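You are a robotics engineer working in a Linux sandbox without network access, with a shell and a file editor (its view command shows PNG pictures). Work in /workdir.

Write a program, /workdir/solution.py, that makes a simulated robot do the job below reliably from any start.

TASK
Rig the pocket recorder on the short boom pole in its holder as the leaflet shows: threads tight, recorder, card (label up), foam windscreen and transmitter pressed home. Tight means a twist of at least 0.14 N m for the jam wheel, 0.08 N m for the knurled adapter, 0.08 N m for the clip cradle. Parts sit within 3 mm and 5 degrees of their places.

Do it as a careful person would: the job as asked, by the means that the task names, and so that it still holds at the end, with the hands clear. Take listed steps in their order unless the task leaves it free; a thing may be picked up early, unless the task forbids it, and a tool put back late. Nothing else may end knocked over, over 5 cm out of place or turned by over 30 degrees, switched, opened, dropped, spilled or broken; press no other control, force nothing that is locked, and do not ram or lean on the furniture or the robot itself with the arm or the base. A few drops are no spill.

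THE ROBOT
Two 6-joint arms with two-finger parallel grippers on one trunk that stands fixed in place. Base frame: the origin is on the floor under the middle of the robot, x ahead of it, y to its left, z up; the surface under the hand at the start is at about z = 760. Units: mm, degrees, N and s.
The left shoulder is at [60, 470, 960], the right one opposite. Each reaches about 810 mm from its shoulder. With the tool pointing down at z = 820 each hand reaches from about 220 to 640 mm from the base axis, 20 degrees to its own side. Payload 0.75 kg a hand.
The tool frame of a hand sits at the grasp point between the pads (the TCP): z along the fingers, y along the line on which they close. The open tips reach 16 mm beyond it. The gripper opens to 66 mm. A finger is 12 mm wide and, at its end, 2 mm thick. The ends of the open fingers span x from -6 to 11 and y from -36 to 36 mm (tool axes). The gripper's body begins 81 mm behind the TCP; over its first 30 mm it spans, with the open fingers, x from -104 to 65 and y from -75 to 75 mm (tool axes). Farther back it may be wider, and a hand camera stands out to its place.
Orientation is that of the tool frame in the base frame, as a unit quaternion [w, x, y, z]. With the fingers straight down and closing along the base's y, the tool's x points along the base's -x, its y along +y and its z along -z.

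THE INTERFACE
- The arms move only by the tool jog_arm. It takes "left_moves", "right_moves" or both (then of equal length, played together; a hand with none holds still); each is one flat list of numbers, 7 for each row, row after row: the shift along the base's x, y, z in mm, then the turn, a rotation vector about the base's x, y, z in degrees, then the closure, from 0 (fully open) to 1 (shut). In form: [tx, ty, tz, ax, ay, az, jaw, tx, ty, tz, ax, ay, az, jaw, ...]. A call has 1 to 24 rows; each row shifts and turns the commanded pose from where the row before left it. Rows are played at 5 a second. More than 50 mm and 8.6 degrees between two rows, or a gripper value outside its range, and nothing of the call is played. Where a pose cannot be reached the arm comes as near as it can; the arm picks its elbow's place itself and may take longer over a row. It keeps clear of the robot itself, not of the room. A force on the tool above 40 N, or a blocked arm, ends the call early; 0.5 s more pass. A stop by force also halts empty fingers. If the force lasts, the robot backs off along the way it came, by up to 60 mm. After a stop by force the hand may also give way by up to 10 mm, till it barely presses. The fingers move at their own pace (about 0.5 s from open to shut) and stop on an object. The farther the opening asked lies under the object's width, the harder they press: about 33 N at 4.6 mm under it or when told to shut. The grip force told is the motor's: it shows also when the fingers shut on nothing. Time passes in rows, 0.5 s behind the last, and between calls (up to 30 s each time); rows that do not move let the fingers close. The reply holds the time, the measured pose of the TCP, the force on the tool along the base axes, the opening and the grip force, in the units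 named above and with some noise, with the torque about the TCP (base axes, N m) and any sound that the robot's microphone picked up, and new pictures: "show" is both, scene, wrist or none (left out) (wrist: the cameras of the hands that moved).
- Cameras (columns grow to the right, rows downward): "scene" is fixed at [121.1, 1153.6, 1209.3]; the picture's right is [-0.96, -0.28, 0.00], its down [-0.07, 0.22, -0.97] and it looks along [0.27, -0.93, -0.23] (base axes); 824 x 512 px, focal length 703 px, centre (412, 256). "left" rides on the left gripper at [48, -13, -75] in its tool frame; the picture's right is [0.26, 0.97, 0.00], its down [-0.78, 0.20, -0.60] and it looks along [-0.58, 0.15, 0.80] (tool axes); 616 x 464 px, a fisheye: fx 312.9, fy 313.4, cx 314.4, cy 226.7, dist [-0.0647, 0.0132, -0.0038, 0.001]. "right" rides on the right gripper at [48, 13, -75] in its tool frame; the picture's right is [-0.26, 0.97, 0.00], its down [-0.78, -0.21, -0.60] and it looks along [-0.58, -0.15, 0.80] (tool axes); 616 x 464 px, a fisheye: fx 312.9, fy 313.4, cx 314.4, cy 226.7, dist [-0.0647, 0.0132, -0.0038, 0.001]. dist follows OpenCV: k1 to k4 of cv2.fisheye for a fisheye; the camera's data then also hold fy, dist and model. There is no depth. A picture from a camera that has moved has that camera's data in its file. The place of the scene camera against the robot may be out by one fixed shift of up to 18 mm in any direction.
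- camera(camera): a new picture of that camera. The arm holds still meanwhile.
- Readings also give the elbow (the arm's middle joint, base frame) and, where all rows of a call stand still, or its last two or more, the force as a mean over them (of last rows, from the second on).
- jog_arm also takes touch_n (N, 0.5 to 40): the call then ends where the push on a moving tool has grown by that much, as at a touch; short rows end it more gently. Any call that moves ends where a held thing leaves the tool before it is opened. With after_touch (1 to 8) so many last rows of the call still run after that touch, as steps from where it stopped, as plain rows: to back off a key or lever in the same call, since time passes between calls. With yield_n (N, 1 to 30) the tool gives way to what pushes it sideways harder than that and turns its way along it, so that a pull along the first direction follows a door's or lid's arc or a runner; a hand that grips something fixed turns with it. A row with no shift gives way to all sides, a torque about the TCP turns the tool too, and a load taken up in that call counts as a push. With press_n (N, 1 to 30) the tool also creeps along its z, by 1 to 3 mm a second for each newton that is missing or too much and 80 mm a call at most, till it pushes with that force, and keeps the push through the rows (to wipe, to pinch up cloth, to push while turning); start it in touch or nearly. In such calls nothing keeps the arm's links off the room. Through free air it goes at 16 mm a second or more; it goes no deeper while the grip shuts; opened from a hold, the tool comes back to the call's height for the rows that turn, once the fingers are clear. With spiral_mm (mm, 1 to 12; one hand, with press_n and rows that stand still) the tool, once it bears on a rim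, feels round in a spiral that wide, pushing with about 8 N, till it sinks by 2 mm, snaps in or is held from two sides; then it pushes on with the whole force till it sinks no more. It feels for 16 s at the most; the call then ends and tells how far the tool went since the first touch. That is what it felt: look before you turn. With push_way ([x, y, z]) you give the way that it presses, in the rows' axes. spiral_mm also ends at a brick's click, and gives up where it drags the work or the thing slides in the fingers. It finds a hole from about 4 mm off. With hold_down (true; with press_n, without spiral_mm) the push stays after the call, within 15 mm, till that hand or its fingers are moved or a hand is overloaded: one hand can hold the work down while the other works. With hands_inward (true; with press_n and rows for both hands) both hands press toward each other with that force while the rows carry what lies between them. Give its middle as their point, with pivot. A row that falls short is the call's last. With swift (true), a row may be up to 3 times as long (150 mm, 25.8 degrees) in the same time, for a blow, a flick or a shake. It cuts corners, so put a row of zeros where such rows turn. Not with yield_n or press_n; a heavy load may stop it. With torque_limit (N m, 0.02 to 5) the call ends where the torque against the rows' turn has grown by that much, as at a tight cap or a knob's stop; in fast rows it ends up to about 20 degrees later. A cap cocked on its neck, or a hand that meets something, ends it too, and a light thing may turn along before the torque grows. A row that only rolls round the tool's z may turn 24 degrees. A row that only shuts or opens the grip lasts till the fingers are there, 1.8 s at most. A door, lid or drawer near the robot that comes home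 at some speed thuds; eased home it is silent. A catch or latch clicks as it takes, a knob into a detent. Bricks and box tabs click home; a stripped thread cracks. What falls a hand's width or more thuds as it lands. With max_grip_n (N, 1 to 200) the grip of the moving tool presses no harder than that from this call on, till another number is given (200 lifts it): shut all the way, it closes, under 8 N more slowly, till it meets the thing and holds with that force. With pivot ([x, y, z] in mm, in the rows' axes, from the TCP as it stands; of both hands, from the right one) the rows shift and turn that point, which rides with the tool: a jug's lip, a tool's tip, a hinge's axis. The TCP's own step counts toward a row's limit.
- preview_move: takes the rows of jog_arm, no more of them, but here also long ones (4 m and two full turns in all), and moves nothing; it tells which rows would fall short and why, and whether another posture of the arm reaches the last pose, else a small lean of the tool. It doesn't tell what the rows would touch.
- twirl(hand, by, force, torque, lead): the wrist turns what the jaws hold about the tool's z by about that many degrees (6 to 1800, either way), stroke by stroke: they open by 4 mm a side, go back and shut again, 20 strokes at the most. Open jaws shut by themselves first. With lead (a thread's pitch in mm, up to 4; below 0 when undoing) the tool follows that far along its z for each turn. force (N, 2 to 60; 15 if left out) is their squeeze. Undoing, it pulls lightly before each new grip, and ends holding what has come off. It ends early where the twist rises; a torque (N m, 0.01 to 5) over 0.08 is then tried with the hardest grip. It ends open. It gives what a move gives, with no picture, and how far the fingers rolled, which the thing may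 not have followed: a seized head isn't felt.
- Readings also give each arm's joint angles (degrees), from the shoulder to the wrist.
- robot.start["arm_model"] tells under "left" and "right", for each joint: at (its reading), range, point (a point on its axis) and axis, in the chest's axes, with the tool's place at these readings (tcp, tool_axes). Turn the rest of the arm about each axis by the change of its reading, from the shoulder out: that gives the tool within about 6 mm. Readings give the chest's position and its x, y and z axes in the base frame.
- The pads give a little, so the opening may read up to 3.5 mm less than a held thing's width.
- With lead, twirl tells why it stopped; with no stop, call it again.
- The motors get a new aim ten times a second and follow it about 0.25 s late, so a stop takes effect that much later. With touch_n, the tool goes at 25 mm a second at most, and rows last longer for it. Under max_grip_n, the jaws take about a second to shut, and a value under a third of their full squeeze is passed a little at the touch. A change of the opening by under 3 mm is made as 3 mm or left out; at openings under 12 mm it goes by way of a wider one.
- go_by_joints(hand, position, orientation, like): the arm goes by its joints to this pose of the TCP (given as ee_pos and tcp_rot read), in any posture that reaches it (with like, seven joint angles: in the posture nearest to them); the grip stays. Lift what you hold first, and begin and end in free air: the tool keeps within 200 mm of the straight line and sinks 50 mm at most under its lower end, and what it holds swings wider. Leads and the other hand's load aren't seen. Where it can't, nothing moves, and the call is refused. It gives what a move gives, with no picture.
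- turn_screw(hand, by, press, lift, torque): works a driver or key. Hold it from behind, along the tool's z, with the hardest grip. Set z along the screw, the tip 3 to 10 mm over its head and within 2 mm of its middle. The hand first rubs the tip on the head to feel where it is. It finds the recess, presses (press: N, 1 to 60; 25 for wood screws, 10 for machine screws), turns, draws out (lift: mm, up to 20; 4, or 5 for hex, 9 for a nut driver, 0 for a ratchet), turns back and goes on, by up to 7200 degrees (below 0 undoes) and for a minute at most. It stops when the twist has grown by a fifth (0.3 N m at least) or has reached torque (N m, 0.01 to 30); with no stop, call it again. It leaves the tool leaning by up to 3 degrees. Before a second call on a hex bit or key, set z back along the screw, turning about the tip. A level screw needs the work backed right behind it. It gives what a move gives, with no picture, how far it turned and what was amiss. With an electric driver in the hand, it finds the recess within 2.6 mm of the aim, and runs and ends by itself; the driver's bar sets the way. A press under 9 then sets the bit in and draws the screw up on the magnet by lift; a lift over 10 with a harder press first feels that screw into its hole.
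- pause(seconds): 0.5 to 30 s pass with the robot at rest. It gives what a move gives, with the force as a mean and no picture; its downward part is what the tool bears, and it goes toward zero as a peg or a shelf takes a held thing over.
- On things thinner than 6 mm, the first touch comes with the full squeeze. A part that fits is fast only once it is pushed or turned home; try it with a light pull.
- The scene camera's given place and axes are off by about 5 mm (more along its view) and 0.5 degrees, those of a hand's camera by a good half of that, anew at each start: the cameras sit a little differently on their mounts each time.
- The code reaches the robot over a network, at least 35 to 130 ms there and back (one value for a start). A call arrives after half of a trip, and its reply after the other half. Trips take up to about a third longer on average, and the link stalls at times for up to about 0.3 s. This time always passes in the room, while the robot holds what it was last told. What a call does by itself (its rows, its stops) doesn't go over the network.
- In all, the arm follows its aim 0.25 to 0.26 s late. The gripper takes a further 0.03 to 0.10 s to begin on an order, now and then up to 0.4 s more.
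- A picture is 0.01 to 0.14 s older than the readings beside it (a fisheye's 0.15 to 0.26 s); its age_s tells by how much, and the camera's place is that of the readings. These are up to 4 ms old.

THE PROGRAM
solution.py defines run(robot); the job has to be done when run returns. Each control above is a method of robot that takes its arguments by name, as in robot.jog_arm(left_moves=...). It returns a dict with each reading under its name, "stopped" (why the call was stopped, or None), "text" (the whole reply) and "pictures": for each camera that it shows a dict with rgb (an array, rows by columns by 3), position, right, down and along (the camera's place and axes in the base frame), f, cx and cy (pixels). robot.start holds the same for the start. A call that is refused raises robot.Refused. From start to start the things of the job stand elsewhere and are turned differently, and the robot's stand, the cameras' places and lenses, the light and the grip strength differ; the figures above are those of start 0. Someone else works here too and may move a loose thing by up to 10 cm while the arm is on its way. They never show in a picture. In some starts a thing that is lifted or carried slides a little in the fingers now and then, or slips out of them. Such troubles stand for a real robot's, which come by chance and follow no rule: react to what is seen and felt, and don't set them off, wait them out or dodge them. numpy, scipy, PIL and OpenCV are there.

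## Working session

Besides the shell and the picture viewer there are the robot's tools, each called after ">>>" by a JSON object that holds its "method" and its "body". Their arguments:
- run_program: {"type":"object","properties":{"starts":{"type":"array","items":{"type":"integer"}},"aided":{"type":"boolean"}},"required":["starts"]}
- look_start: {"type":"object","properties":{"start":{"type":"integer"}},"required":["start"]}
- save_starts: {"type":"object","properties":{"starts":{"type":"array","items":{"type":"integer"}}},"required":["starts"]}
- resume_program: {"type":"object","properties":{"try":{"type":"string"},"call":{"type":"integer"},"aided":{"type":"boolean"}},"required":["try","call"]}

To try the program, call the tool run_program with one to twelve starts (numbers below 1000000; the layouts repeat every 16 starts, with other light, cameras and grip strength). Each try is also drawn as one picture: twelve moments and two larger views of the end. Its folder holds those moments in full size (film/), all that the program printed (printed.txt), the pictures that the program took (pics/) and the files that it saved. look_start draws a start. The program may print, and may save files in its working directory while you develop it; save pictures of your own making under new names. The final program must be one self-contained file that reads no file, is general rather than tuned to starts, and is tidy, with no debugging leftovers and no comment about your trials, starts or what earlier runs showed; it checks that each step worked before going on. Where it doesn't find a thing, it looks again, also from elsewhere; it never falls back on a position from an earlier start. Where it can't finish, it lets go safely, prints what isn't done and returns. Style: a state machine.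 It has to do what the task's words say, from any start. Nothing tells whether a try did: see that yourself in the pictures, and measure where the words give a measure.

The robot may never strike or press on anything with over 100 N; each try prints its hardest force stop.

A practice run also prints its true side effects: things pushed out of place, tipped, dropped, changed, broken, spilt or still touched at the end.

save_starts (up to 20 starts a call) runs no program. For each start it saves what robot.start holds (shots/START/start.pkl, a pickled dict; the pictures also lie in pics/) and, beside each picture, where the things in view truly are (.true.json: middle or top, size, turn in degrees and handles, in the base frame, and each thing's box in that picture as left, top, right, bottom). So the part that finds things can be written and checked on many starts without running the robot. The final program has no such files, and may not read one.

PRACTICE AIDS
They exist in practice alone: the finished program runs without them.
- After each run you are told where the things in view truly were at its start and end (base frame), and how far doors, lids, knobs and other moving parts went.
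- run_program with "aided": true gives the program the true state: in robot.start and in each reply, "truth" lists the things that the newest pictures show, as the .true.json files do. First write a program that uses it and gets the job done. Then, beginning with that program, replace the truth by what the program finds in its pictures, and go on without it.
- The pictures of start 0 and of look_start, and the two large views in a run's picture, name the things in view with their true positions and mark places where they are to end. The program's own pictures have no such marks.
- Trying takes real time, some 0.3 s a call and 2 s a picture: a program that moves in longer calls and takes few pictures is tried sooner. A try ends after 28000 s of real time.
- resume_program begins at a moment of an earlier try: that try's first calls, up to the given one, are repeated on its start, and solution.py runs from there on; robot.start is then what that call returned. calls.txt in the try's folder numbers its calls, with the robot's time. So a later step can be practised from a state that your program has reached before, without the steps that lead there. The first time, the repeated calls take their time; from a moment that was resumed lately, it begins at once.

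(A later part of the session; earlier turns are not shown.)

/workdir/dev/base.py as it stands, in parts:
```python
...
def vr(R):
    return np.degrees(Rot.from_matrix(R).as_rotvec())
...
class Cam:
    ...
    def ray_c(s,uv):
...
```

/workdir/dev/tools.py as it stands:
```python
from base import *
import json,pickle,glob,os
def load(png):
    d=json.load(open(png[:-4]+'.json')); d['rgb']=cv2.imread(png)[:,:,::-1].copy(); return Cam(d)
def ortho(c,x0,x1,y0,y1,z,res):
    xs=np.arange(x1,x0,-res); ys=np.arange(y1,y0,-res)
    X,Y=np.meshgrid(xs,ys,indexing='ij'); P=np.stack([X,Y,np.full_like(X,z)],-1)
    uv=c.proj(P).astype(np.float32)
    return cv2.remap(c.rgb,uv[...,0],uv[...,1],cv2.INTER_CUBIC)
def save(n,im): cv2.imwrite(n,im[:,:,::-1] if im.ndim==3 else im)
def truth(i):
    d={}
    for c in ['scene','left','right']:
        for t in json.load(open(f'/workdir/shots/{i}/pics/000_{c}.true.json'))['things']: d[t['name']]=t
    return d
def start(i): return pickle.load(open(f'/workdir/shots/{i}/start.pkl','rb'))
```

```bash
cd /workdir/dev; cat >> tools.py <<'EOF'
def shots(run):
    L=pickle.load(open(glob.glob(f'/workdir/runs/{run}*/log.pkl')[0],'rb'))
    out=[]
    for e in L:
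        if 'tag' in e:
            c=Cam(e['r']['pictures'][e['side']]); c.e=e; c.tag=e['tag']; out.append(c)
    return out
def sheet(ims,cols,name,labels=None):
    ims=[im.copy() for im in ims]
    if labels:
        for im,l in zip(ims,labels): cv2.putText(im,str(l),(4,16),0,0.5,(255,255,0),1,cv2.LINE_AA)
    while len(ims)%cols: ims.append(np.zeros_like(ims[0]))
    save(name,np.vstack([np.hstack(ims[i:i+cols]) for i in range(0,len(ims),cols)]))
def crop(c,w=130,h=110,z=2,cx=314,cy=227,rot=True,gamma=1):
    im=c.rgb[cy-h:cy+h,cx-w:cx+w]
    if gamma!=1: im=(255*(im/255.)**gamma).astype(np.uint8)
    im=cv2.resize(im,None,fx=z,fy=z,interpolation=cv2.INTER_CUBIC)
    return cv2.rotate(im,cv2.ROTATE_180) if rot else im
EOF
head -20 ../runs/004_start10/printed.txt; python3 -c "
from tools import *
S=shots('004')
print([c.tag for c in S]); print(S[0].e['r']['text'], S[0].e['r'].keys())
save('/tmp/a.png',cv2.resize(S[0].rgb,None,fx=2,fy=2,interpolation=cv2.INTER_CUBIC))
s=[c for c in S if c.tag.split()[0] in('wheel','adapter')]
sheet([crop(c,85,70,3) for c in s],3,'/tmp/b.png',[c.tag for c in s])
"
```

```text
board 180 85 300 True [ 340. -300.  982.] [-4.2  1.3  0.2] [-0.1  0.2 -0.4]
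wheel 180 85 135 True [ 303. -226.  821.] [-1.4 -1.9  2.1] [ 0.3 -0.6 -0.7]
wheel 180 45 135 True [ 277. -226.  804.] [-0.6  0.4  1.1] [ 0.5 -0.6  0.1]
adapter 180 85 135 True [ 258. -158.  825.] [-1.  -2.7  0.4] [ 0.1 -0.8 -0.3]
adapter 180 45 135 True [ 232. -158.  808.] [-0.9 -0.   2.5] [ 0.5 -0.3  0.1]
adapter 240 45 135 True [ 250. -189.  808.] [ 0.  -0.8  3.1] [0.8 0.2 0.3]
adapter 120 45 135 True [ 249. -127.  808.] [ 1.6 -1.5  2.3] [-0.9 -0.4  0.1]
adapter 142 35 135 True [ 235. -134.  802.] [ 1.9 -0.1  1.1] [-0.5 -0.5  0.3]
   >> right hand out of reach, approached as far as the arm can: row 20 (row 20: the arm would meet the robot's body; short by 4.0 mm and 0.0 degrees)
adapter 232 35 135 True [ 243. -190.  802.] [-0.4  0.5  9.3] [0.6 0.1 0.8]
adapter 300 45 135 True [ 285. -189.  808.] [-1.7 -2.3  6.8] [0.1 1.1 0.3]
recorder 180 85 160 True [ 362. -333.  855.] [-0.  -0.7  6. ] [ 0.3 -0.5 -0. ]
recorder 180 45 160 True [ 320. -333.  832.] [ 0.2 -2.   7.5] [ 0.5 -0.3  0.4]
recorder 240 45 160 True [ 347. -379.  832.] [0.6 0.3 8.1] [ 0.7  0.4 -0. ]
recorder 120 45 160 True [ 346. -287.  832.] [ 2.3 -2.3  8.8] [-0.3 -0.4  0.1]
recorder 270 35 180 True [ 373. -410.  834.] [ 1.7 -1.7  7.9] [0.5 0.9 0.3]
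recorder 90 35 180 False [ 373. -256.  834.] [ 1.7 -1.7  7.9] [0.5 0.9 0.3]
recorder 180 30 170 True [ 301. -333.  822.] [ 1.6 -0.   7.1] [ 0.1 -0.8  0.2]
recorder 330 40 170 True [ 429. -365.  834.] [-1.8 -3.2  8.7] [-0.4  1.3  0. ]
tx 180 85 135 True [ 266. -310.  824.] [ 2.1 -1.3  8.1] [ 0.4 -0.8 -0.2]
['board 180 85 300', 'wheel 180 85 135', 'wheel 180 45 135', 'adapter 180 85 135', 'adapter 180 45 135', 'adapter 240 45 135', 'adapter 120 45 135', 'adapter 142 35 135', 'adapter 232 35 135', 'adapter 300 45 135', 'recorder 180 85 160', 'recorder 180 45 160', 'recorder 240 45 160', 'recorder 120 45 160', 'recorder 270 35 180', 'recorder 180 30 170', 'recorder 330 40 170', 'tx 180 85 135', 'tx 180 45 135', 'tx 240 45 135', 'tx 120 45 135', 'tx 280 40 135', 'card 180 85 145', 'card 180 45 145', 'card 240 45 145', 'card 120 45 145', 'card 290 40 145', 'foam 180 85 160', 'foam 180 45 160', 'foam 240 45 160', 'foam 120 45 160', 'foam 180 28 180', 'stud 180 85 140', 'stud 180 40 140', 'stud 240 35 140', 'stud 270 30 140', 'stud 200 15 150', 'cradle 180 85 160', 'cradle 180 45 160', 'cradle 240 45 160', 'cradle 120 45 160', 'cradle 90 35 160', 'cradle 180 30 160', 'cradle 60 40 160']
taken dict_keys(['stopped', 'text', 'taken', 'truth', 'pictures'])
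```

View /tmp/a.png

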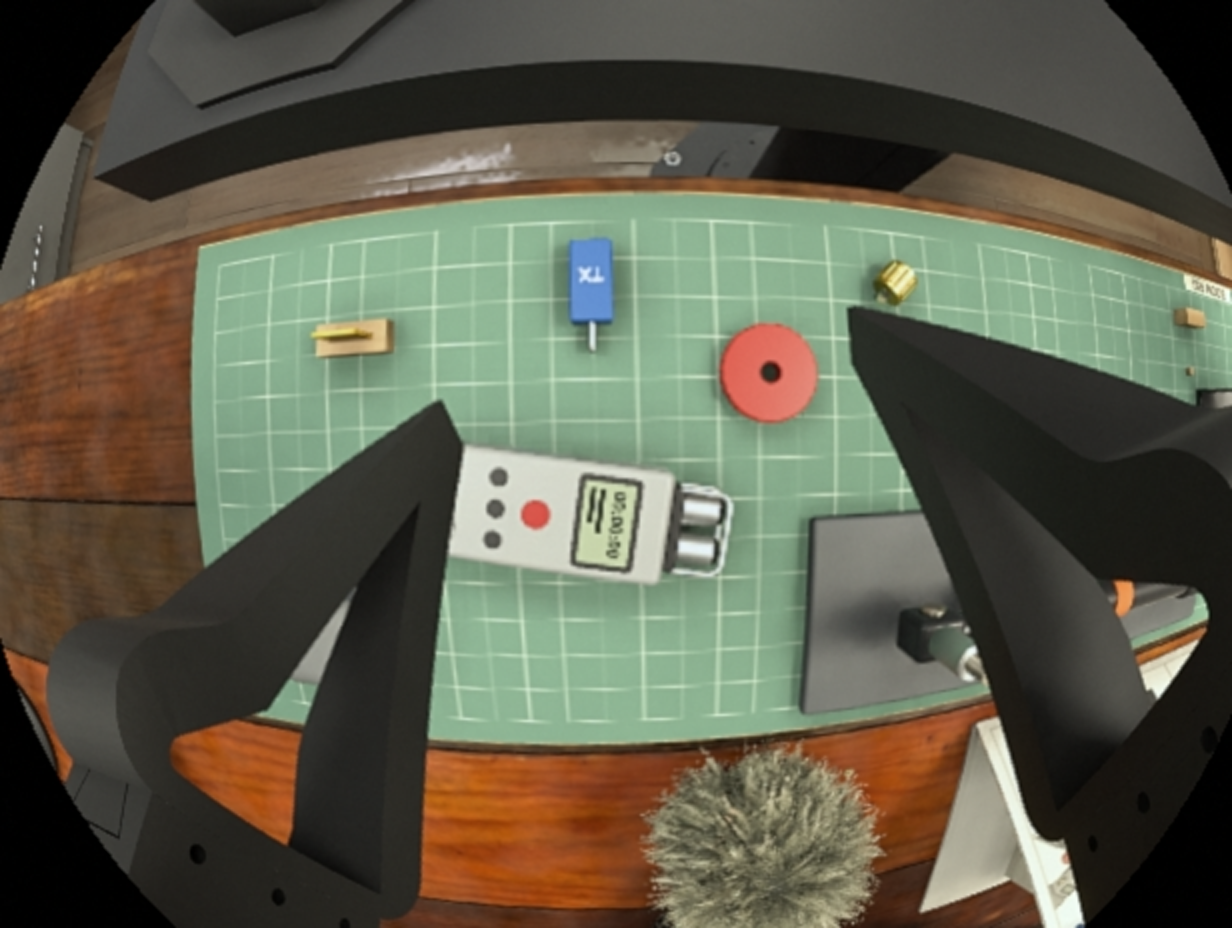

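View /tmp/b.png

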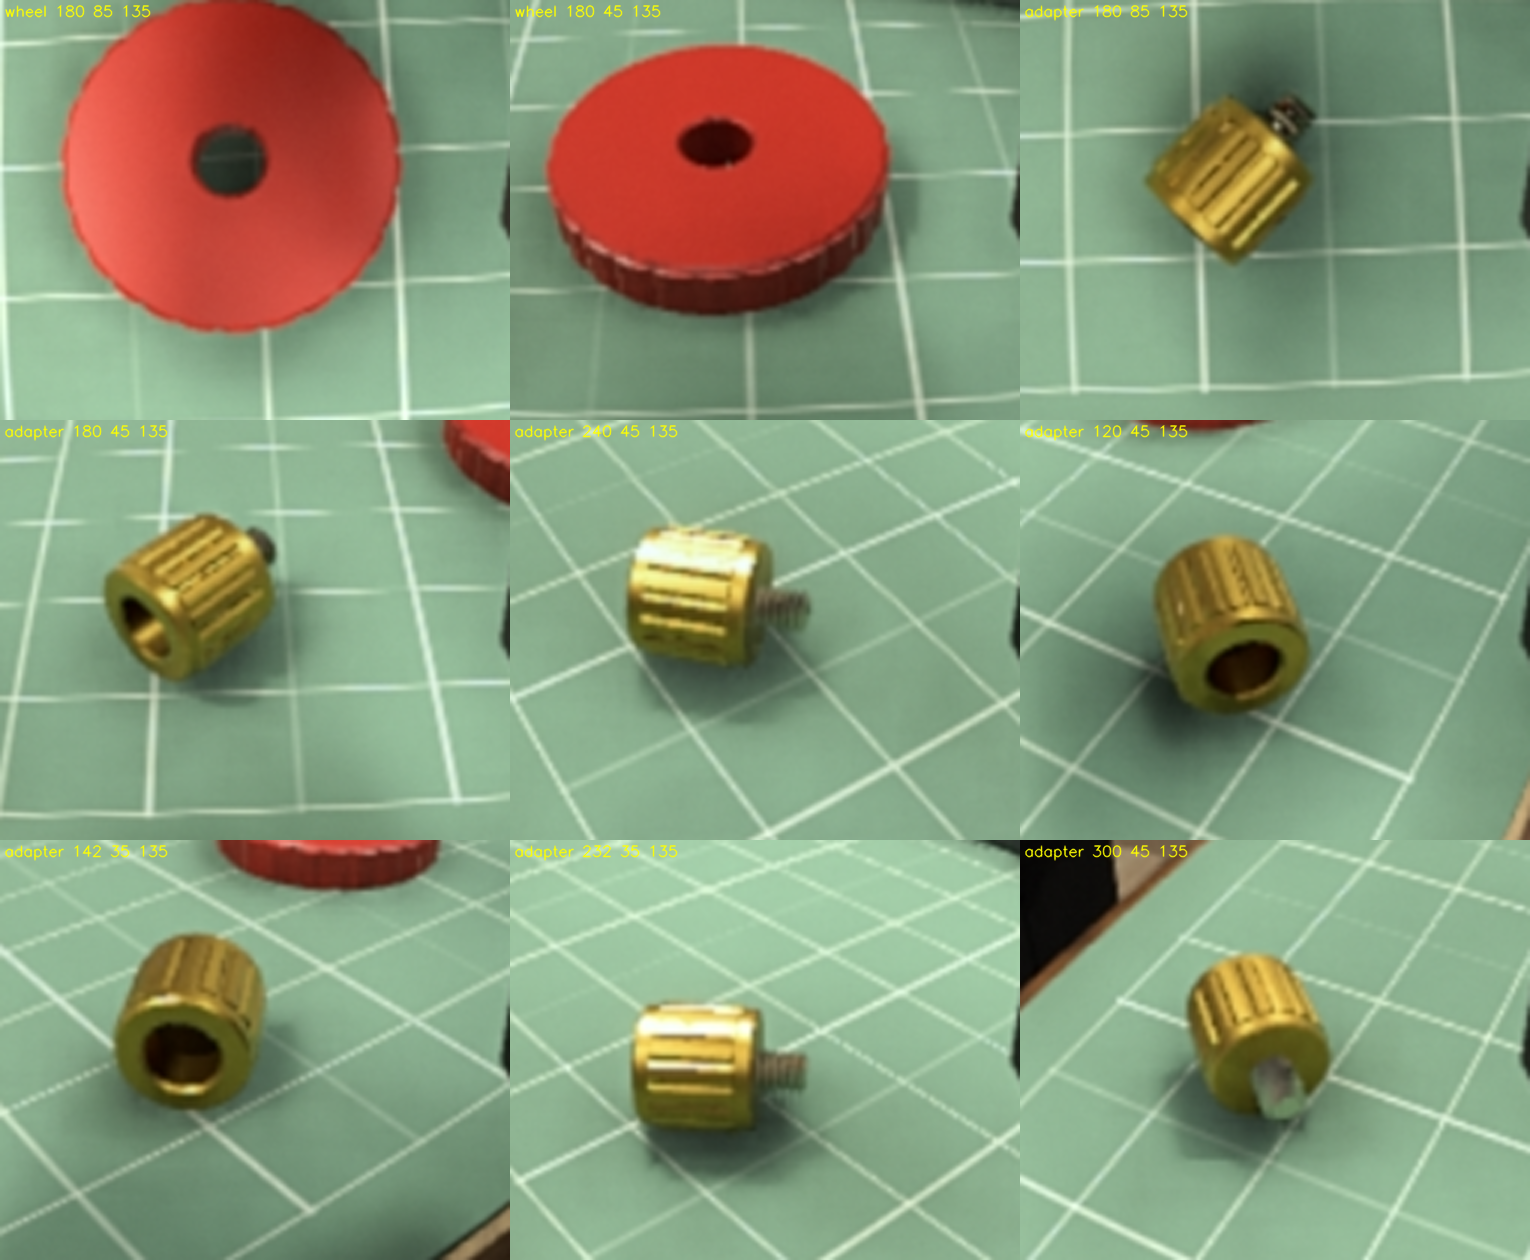

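```bash
cd /workdir/dev; python3 -c "
from tools import *
S=shots('004')
s=[c for c in S if c.tag.split()[0] in('recorder',)]
sheet([crop(c,170,130,1.5) for c in s][:9],3,'/tmp/a.png',[c.tag for c in s])
s=[c for c in S if c.tag.split()[0] in('cradle',)]
sheet([crop(c,128,110,2,gamma=0.6) for c in s][:9],3,'/tmp/b.png',[c.tag for c in s])
"
```

```text
(no output)
```

View /tmp/a.png

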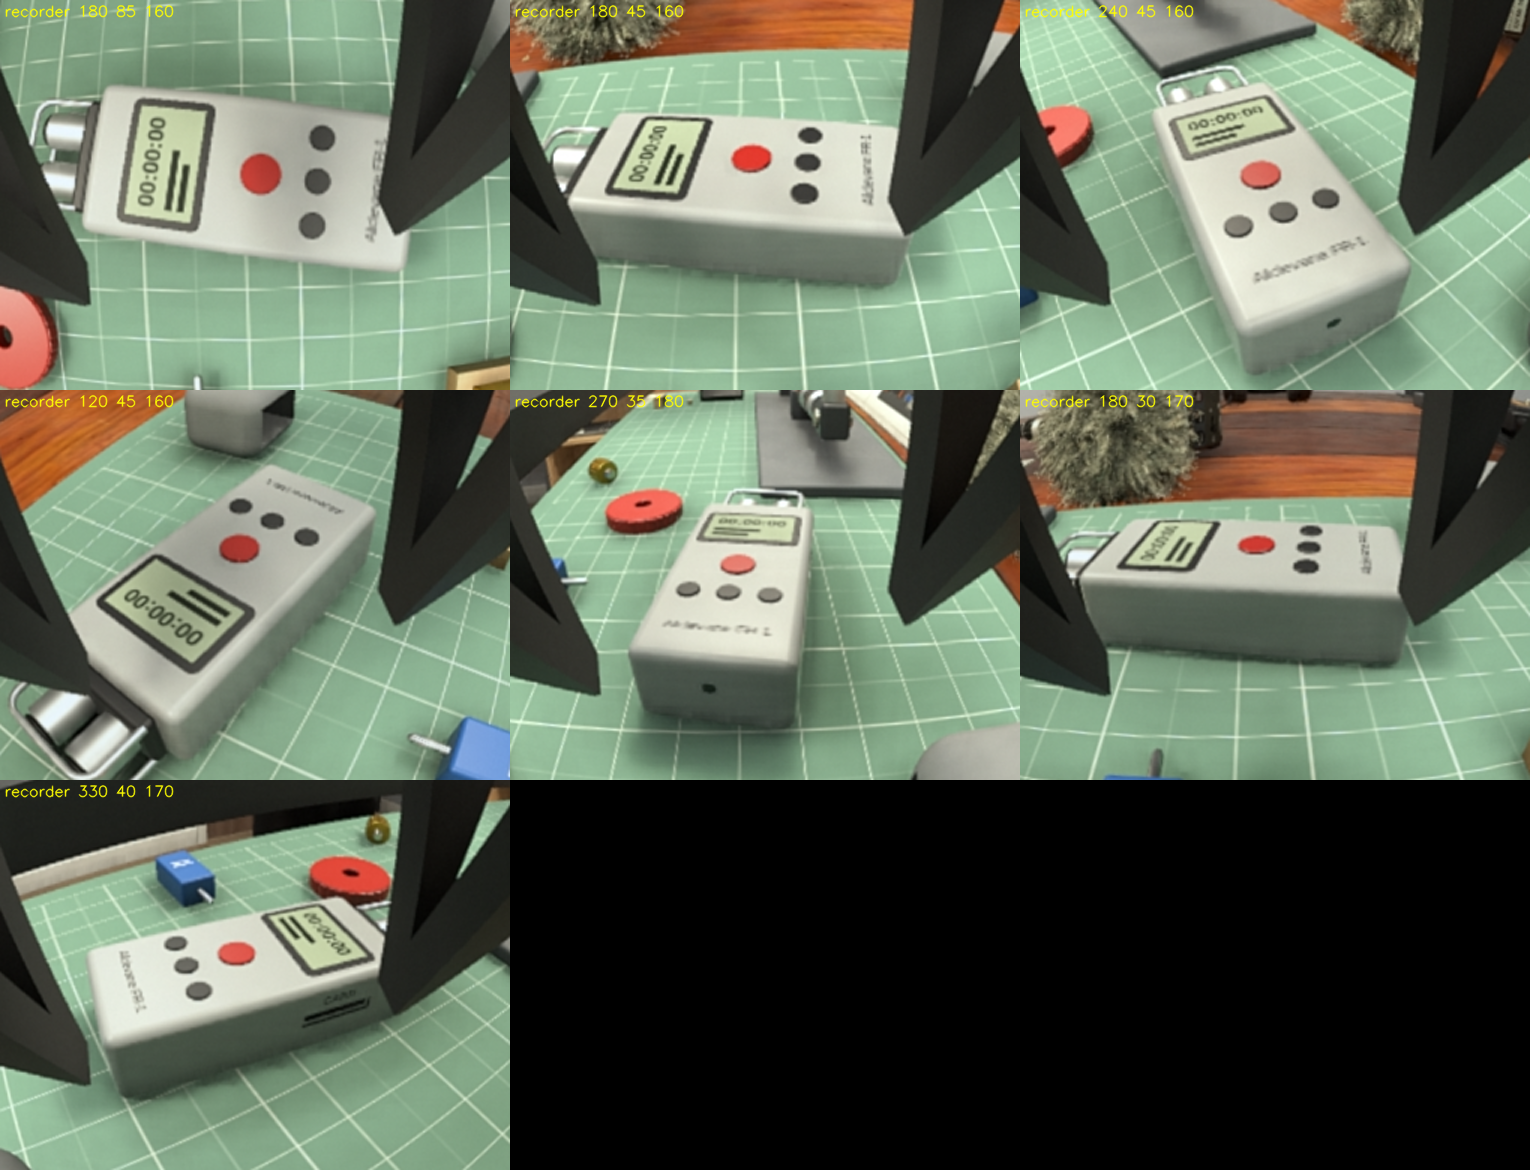

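View /tmp/b.png

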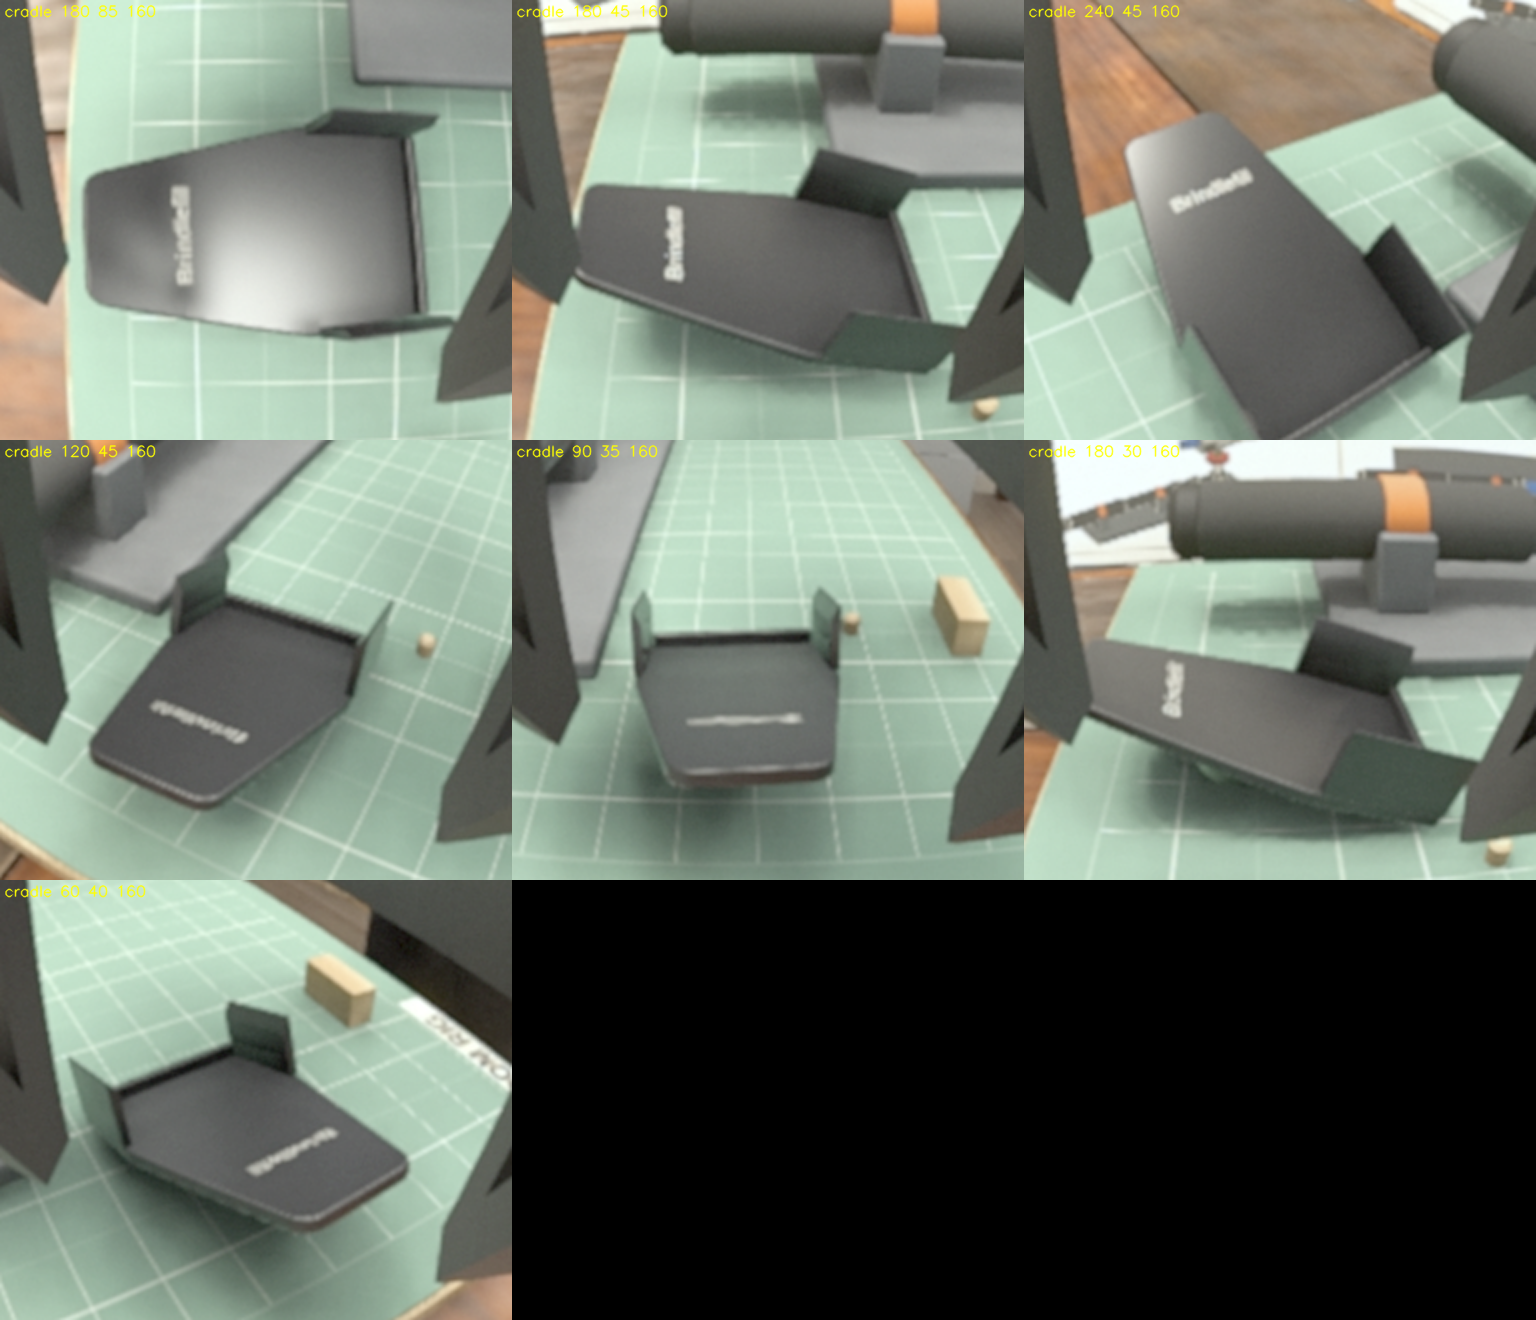

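```bash
cd /workdir/dev; python3 -c "
from tools import *
S=shots('004')
s=[c for c in S if c.tag.split()[0] in('tx','card')]
sheet([crop(c,76,66,2.5) for c in s][:10],4,'/tmp/a.png',[c.tag for c in s])
s=[c for c in S if c.tag.split()[0] in('foam','stud')]
sheet([crop(c,95,105,2,gamma=0.7) for c in s][:10],4,'/tmp/b.png',[c.tag for c in s])
"
```

```text
(no output)
```

View /tmp/a.png

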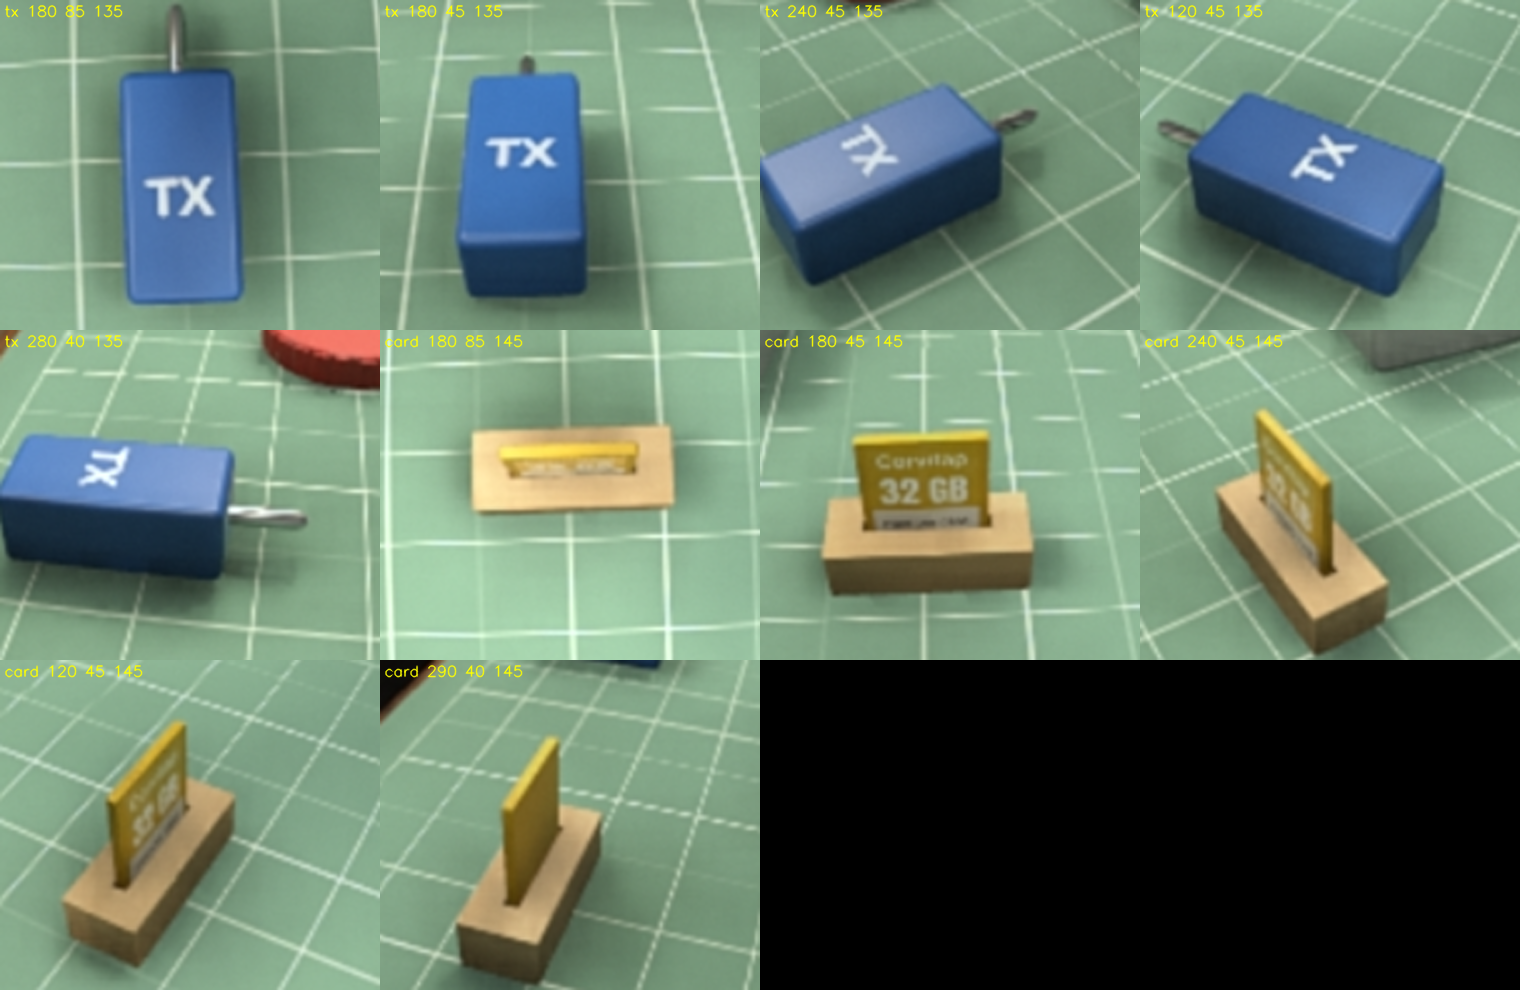

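View /tmp/b.png

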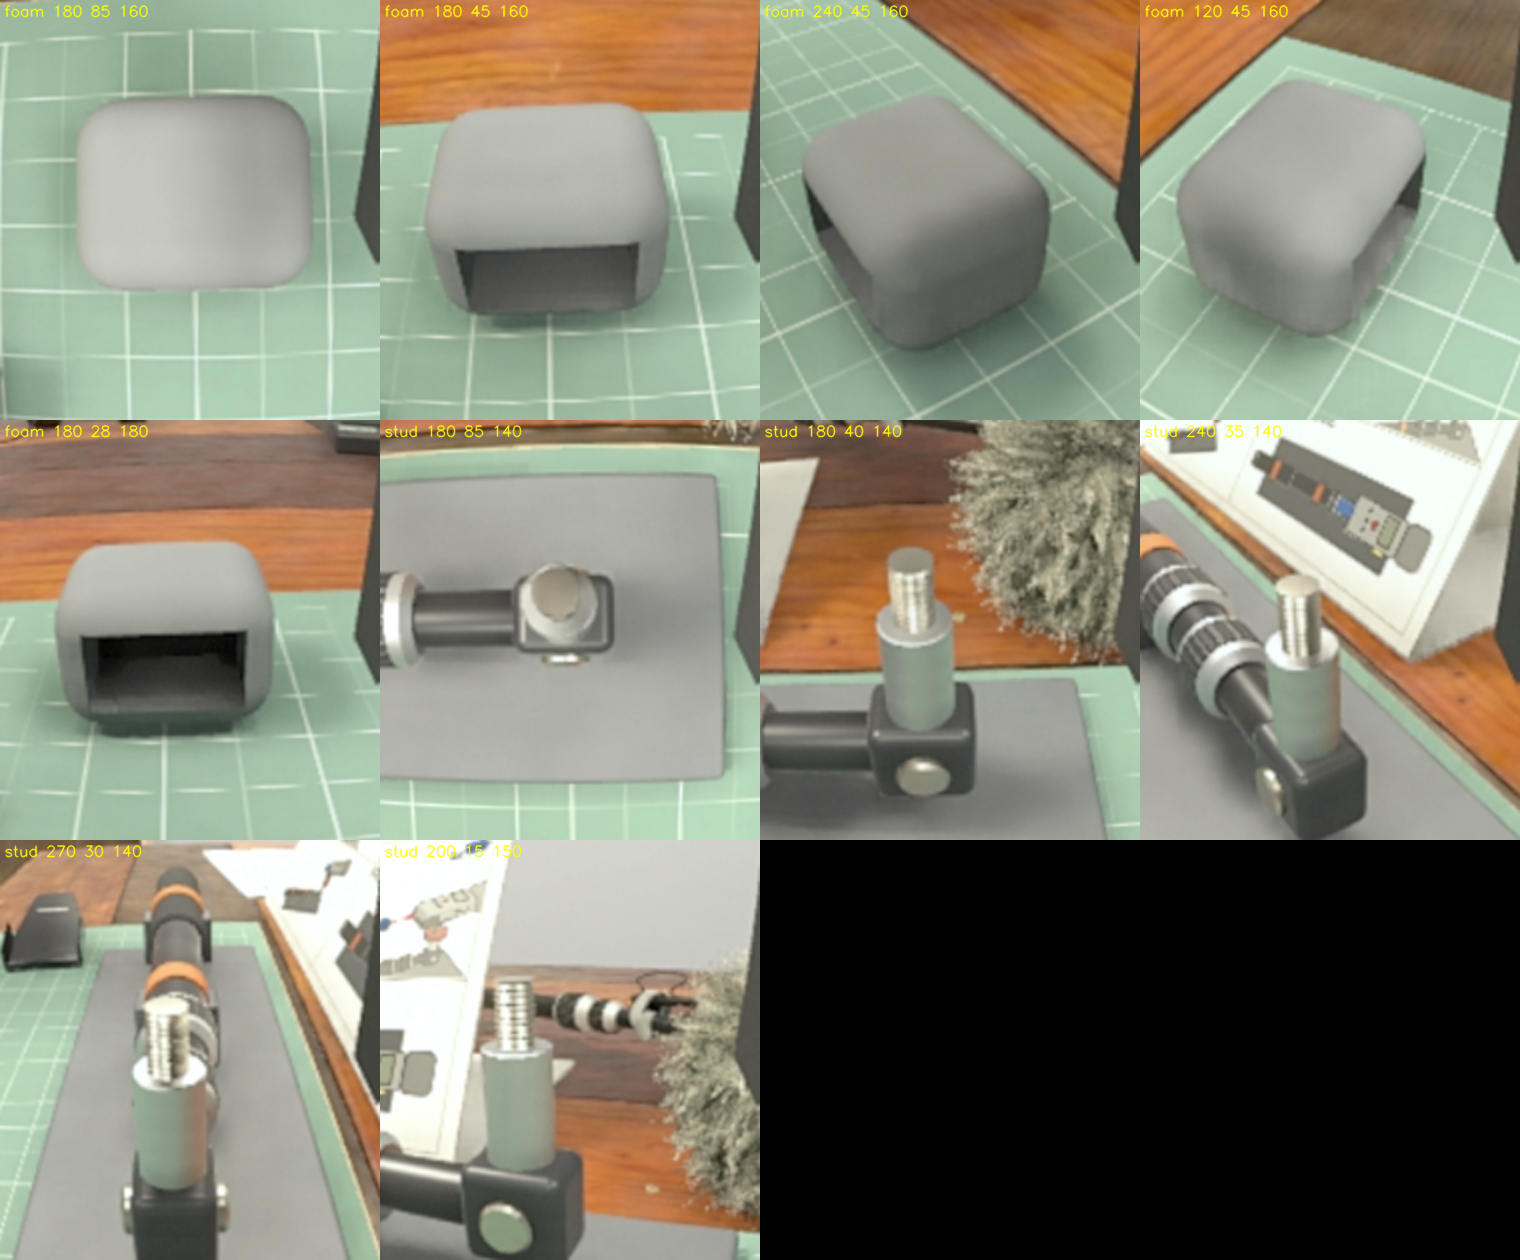

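```bash
cd /workdir/dev; cat > grid0.py <<'EOF'
from tools import *
def green_mask(rgb):
    f=cv2.GaussianBlur(rgb.astype(np.float32),(0,0),1.0)+1
    r,g,b=f[...,0],f[...,1],f[...,2]
    return (g>1.06*r)&(g>1.06*b)&(g>45)
def ridges(c,sig=1.3):
    m=green_mask(c.rgb).astype(np.uint8)
    m=cv2.morphologyEx(m,cv2.MORPH_CLOSE,np.ones((7,7),np.uint8)); m=cv2.erode(m,np.ones((7,7),np.uint8))
    g=np.log(cv2.GaussianBlur(c.rgb.astype(np.float32).mean(2),(0,0),sig)+8)
    gy,gx=np.gradient(g); gxy,gxx=np.gradient(gx); gyy=np.gradient(gy,axis=0)
    tr=(gxx+gyy)/2; df=np.hypot((gxx-gyy)/2,gxy); l1=tr-df; l2=tr+df
    a=0.5*np.arctan2(2*gxy,gxx-gyy)+np.pi/2
    nx,ny=np.cos(a),np.sin(a); t=-(gx*nx+gy*ny)/np.minimum(l1,-1e-6)
    ok=(m>0)&(l1<-0.008)&(np.abs(l2)<-0.35*l1)&(np.abs(t*nx)<=0.55)&(np.abs(t*ny)<=0.55)
    v,u=np.nonzero(ok)
    return np.stack([u+(t*nx)[ok],v+(t*ny)[ok]],1),np.stack([-ny[ok],nx[ok]],1),-l1[ok]
def orient(c,uv,tn):
    d=c.ray_c(uv); n=np.cross(d,c.ray_c(uv+0.5*tn)); n/=np.linalg.norm(n,axis=1,keepdims=True)
    R=c.R.copy()
    for s in [0.15,0.1,0.07,0.05,0.04,0.04]:
        N=n@R.T; k=(np.abs(N[:,1])<np.abs(N[:,0])).astype(int)
        e=N[np.arange(len(N)),k]; E=np.eye(3)[k]; J=np.cross(N,E); w=1/(1+(e/s)**2)**2
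        x=-np.linalg.solve((J*w[:,None]).T@J+0.1*np.eye(3),(J*w[:,None]).T@e); R=cv2.Rodrigues(x)[0]@R
    return R,k,np.abs(e)<0.15,d
def place(c,R,k,ok,d,zb,org,pitch=20):
    D=d@R.T; ok=ok&(D[:,2]<-0.35); a=D[:,:2]/-D[:,2:]
    h0=c.p[2]-zb; hs=np.arange(h0-20,h0+20,0.25); out=[]
    for ax in (0,1):
        v=a[ok&(k==1-ax),ax]; out.append(np.exp(2j*np.pi*hs[:,None]*v[None]/pitch).sum(1))
    i=np.argmax(np.abs(out[0])+np.abs(out[1])); p=np.array([0,0,zb+hs[i]])
    for ax in (0,1):
        x=org[ax]-np.angle(out[ax][i])/2/np.pi*pitch; p[ax]=x+pitch*np.round((c.p[ax]-x)/pitch)
    return p
def refine(c,R,p,k,ok,d,zb,lines,scales=(3,2,1,.7,.5,.5)):
    for s in scales:
        D=d@R.T; good=ok&(D[:,2]<-0.2); t=(zb-p[2])/D[:,2]; X=p+D*t[:,None]
        ax=1-k; idx=np.arange(len(d)); x=X[idx,ax]; L=np.zeros(len(d)); I=np.zeros(len(d),int)
        for a in (0,1):
            m=ax==a; j=np.abs(x[m,None]-lines[a][None]).argmin(1); L[m]=lines[a][j]; I[m]=j
        A=np.eye(3)[ax]*(p[2]-zb); A[:,2]=L-p[ax]
        nA=np.linalg.norm(A,axis=1); N=A/nA[:,None]; e=(N*D).sum(1)*c.fx
        J=np.zeros((len(d),6)); J[:,3:]=np.cross(D,N)*c.fx
        J[idx,ax]=-D[:,2]/nA*c.fx; J[:,2]=D[idx,ax]/nA*c.fx
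        w=good/(1+(e/s)**2)**2; H=(J*w[:,None]).T@J
        dx=-np.linalg.solve(H+1e-3*np.eye(6),(J*w[:,None]).T@e); p=p+dx[:3]; R=cv2.Rodrigues(dx[3:])[0]@R
    return R,p,dict(e=e,good=good,X=X,ax=ax,I=I,res=x-L,H=H,w=w)
def locate(c,zb,org,lines):
    uv,tn,s=ridges(c); R,k,ok,d=orient(c,uv,tn); p=place(c,R,k,ok,d,zb,org)
    R,p,info=refine(c,R,p,k,ok,d,zb,lines); info.update(uv=uv,s=s,k=k,ok=ok,d=d); return R,p,info
if __name__=='__main__':
    S=shots('004'); b=np.array([363,-150.])
    lines=[b[0]+np.arange(-200,201,20.),b[1]+np.arange(-500,501,20.)]
    ims=[]
    for c in S:
        R,p,I=locate(c,771,b,lines)
        inl=I['good']&(np.abs(I['e'])<1)
        print(c.tag.ljust(22),np.round(p-c.p,1),np.round(vr(R@c.R.T),2),len(I['e']),round(inl.mean(),2),round(I['e'][inl].std(),2))
        c.p,c.R=p,R
    save('/tmp/a.png',np.vstack([ortho(S[i],b[0]-170,b[0]+170,b[1]-430,b[1]+430,771,0.55) for i in (0,38)]))
EOF
python3 grid0.py
```

```text
board 180 85 300       [ 3.6 -3.7 -1.7] [ 1.88  0.18 -1.25] 4316 0.75 0.46
wheel 180 85 135       [ 5.4 -3.4 -3.2] [ 1.46  0.44 -2.06] 6195 0.77 0.46
wheel 180 45 135       [ 7.3 -4.1 -6.8] [ 0.75  0.39 -2.18] 5273 0.71 0.41
adapter 180 85 135     [ 5.  -2.7 -3.1] [ 1.14  0.51 -2.07] 4978 0.75 0.4
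adapter 180 45 135     [  6.2  -1.2 -10. ] [-0.31 -0.44 -2.43] 4055 0.37 0.53
adapter 240 45 135     [-10.   -3.8  -6.5] [ 0.54  0.65 -2.18] 6080 0.86 0.38
adapter 120 45 135     [-13.7  -2.4  -6.3] [ 0.98  0.91 -1.78] 5327 0.79 0.39
adapter 142 35 135     [ 7.2 -5.1 -6.9] [ 0.87  1.36 -1.77] 3959 0.5 0.49
adapter 232 35 135     [-9.1 -3.5 -4.3] [ 0.41  0.62 -2.27] 5443 0.83 0.35
adapter 300 45 135     [12.4 -1.9 -6.2] [ 0.67  0.65 -2.  ] 4694 0.76 0.39
recorder 180 85 160    [ 5.5 -3.9 -2.9] [ 1.63  0.18 -1.84] 7328 0.73 0.47
recorder 180 45 160    [ 7.3 -3.9 -6.3] [ 1.19  0.2  -2.05] 5918 0.78 0.44
recorder 240 45 160    [-9.4 -3.9 -5.8] [ 1.05  0.01 -2.09] 5782 0.81 0.34
recorder 120 45 160    [ 6.9 -2.7 -4.4] [ 1.68  0.65 -1.86] 5279 0.73 0.39
recorder 270 35 180    [ -6.2  -6.6 -10. ] [ 3.36  0.09 -2.14] 4372 0.39 0.55
recorder 180 30 170    [ 8.  -5.6 -7. ] [ 1.03  0.54 -2.08] 5284 0.83 0.4
recorder 330 40 170    [13.4 -0.6 -6.1] [ 1.48 -0.07 -1.83] 5182 0.8 0.41
tx 180 85 135          [ 4.4 -3.2 -3.7] [ 1.39  0.21 -2.21] 5008 0.7 0.44
tx 180 45 135          [ 6.4 -4.1 -6.9] [ 0.85  0.29 -2.26] 3770 0.7 0.35
tx 240 45 135          [-10.7  -3.7  -6.4] [ 0.74  0.1  -2.33] 6011 0.83 0.37
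tx 120 45 135          [-14.5  -3.   -5.8] [ 1.22  0.47 -1.96] 4413 0.83 0.39
tx 280 40 135          [-8.2 -4.2 -7.1] [ 1.74  0.13 -2.21] 4346 0.47 0.47
card 180 85 145        [ 3.9 -2.9 -4.2] [ 1.42 -0.16 -2.11] 4789 0.75 0.42
card 180 45 145        [ 5.8 -1.4 -8.4] [ 0.73 -0.78 -2.39] 3779 0.49 0.45
card 240 45 145        [-10.7  -3.7  -6.7] [ 0.96 -0.59 -2.27] 5855 0.86 0.35
card 120 45 145        [ 4.8 -2.7 -4.9] [ 1.7   0.1  -1.79] 4732 0.79 0.33
card 290 40 145        [-8.2 -2.4 -5.9] [ 0.96 -0.67 -2.17] 5412 0.79 0.39
foam 180 85 160        [ 7.8 -4.6 -4. ] [ 1.71  0.26 -1.51] 4610 0.77 0.41
foam 180 45 160        [ 8.  -4.5 -6.4] [ 1.44 -0.56 -1.99] 3570 0.8 0.4
foam 240 45 160        [-8.5 -4.6 -6.1] [ 1.13 -0.54 -2.01] 4755 0.84 0.34
foam 120 45 160        [-11.6  -3.3  -4.3] [ 2.01  0.35 -1.97] 4993 0.83 0.39
foam 180 28 180        [ 9.8 -5.1 -6.6] [ 1.15 -0.41 -2.26] 3697 0.81 0.38
stud 180 85 140        [-9.9 -4.9 -3. ] [ 1.75  1.57 -0.88] 6242 0.8 0.37
stud 180 40 140        [ 8.8 -4.4 -6.1] [ 1.35  0.8  -1.33] 3675 0.79 0.36
stud 240 35 140        [-5.8 -2.9 -4.7] [ 1.11  0.83 -1.52] 2712 0.88 0.26
stud 270 30 140        [10.9  9.2 -6. ] [ 3.55 -0.55 -2.77] 2327 0.54 0.42
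stud 200 15 150        [-7.5 -5.9 -7.2] [ 0.93  0.88 -1.67] 2756 0.81 0.26
cradle 180 85 160      [10.2 -0.5  0.8] [ 1.66 -0.59 -1.87] 2822 0.74 0.38
cradle 180 45 160      [9.8 1.  0.6] [ 1.27 -1.31 -1.94] 3008 0.84 0.38
cradle 240 45 160      [-9.6  2.1  0.7] [ 1.05 -1.24 -1.67] 3087 0.84 0.37
cradle 120 45 160      [ 8.7 -0.1  2.6] [ 1.54 -1.12 -1.82] 2928 0.79 0.39
cradle 90 35 160       [7.5 3.2 0.5] [ 0.05 -0.85 -1.83] 2959 0.36 0.52
cradle 180 30 160      [9.6 0.3 0.3] [ 1.1  -1.89 -2.01] 2829 0.75 0.35
cradle 60 40 160       [5.1 3.4 9.1] [ 1.45 -2.55 -1.73] 3350 0.44 0.51
```

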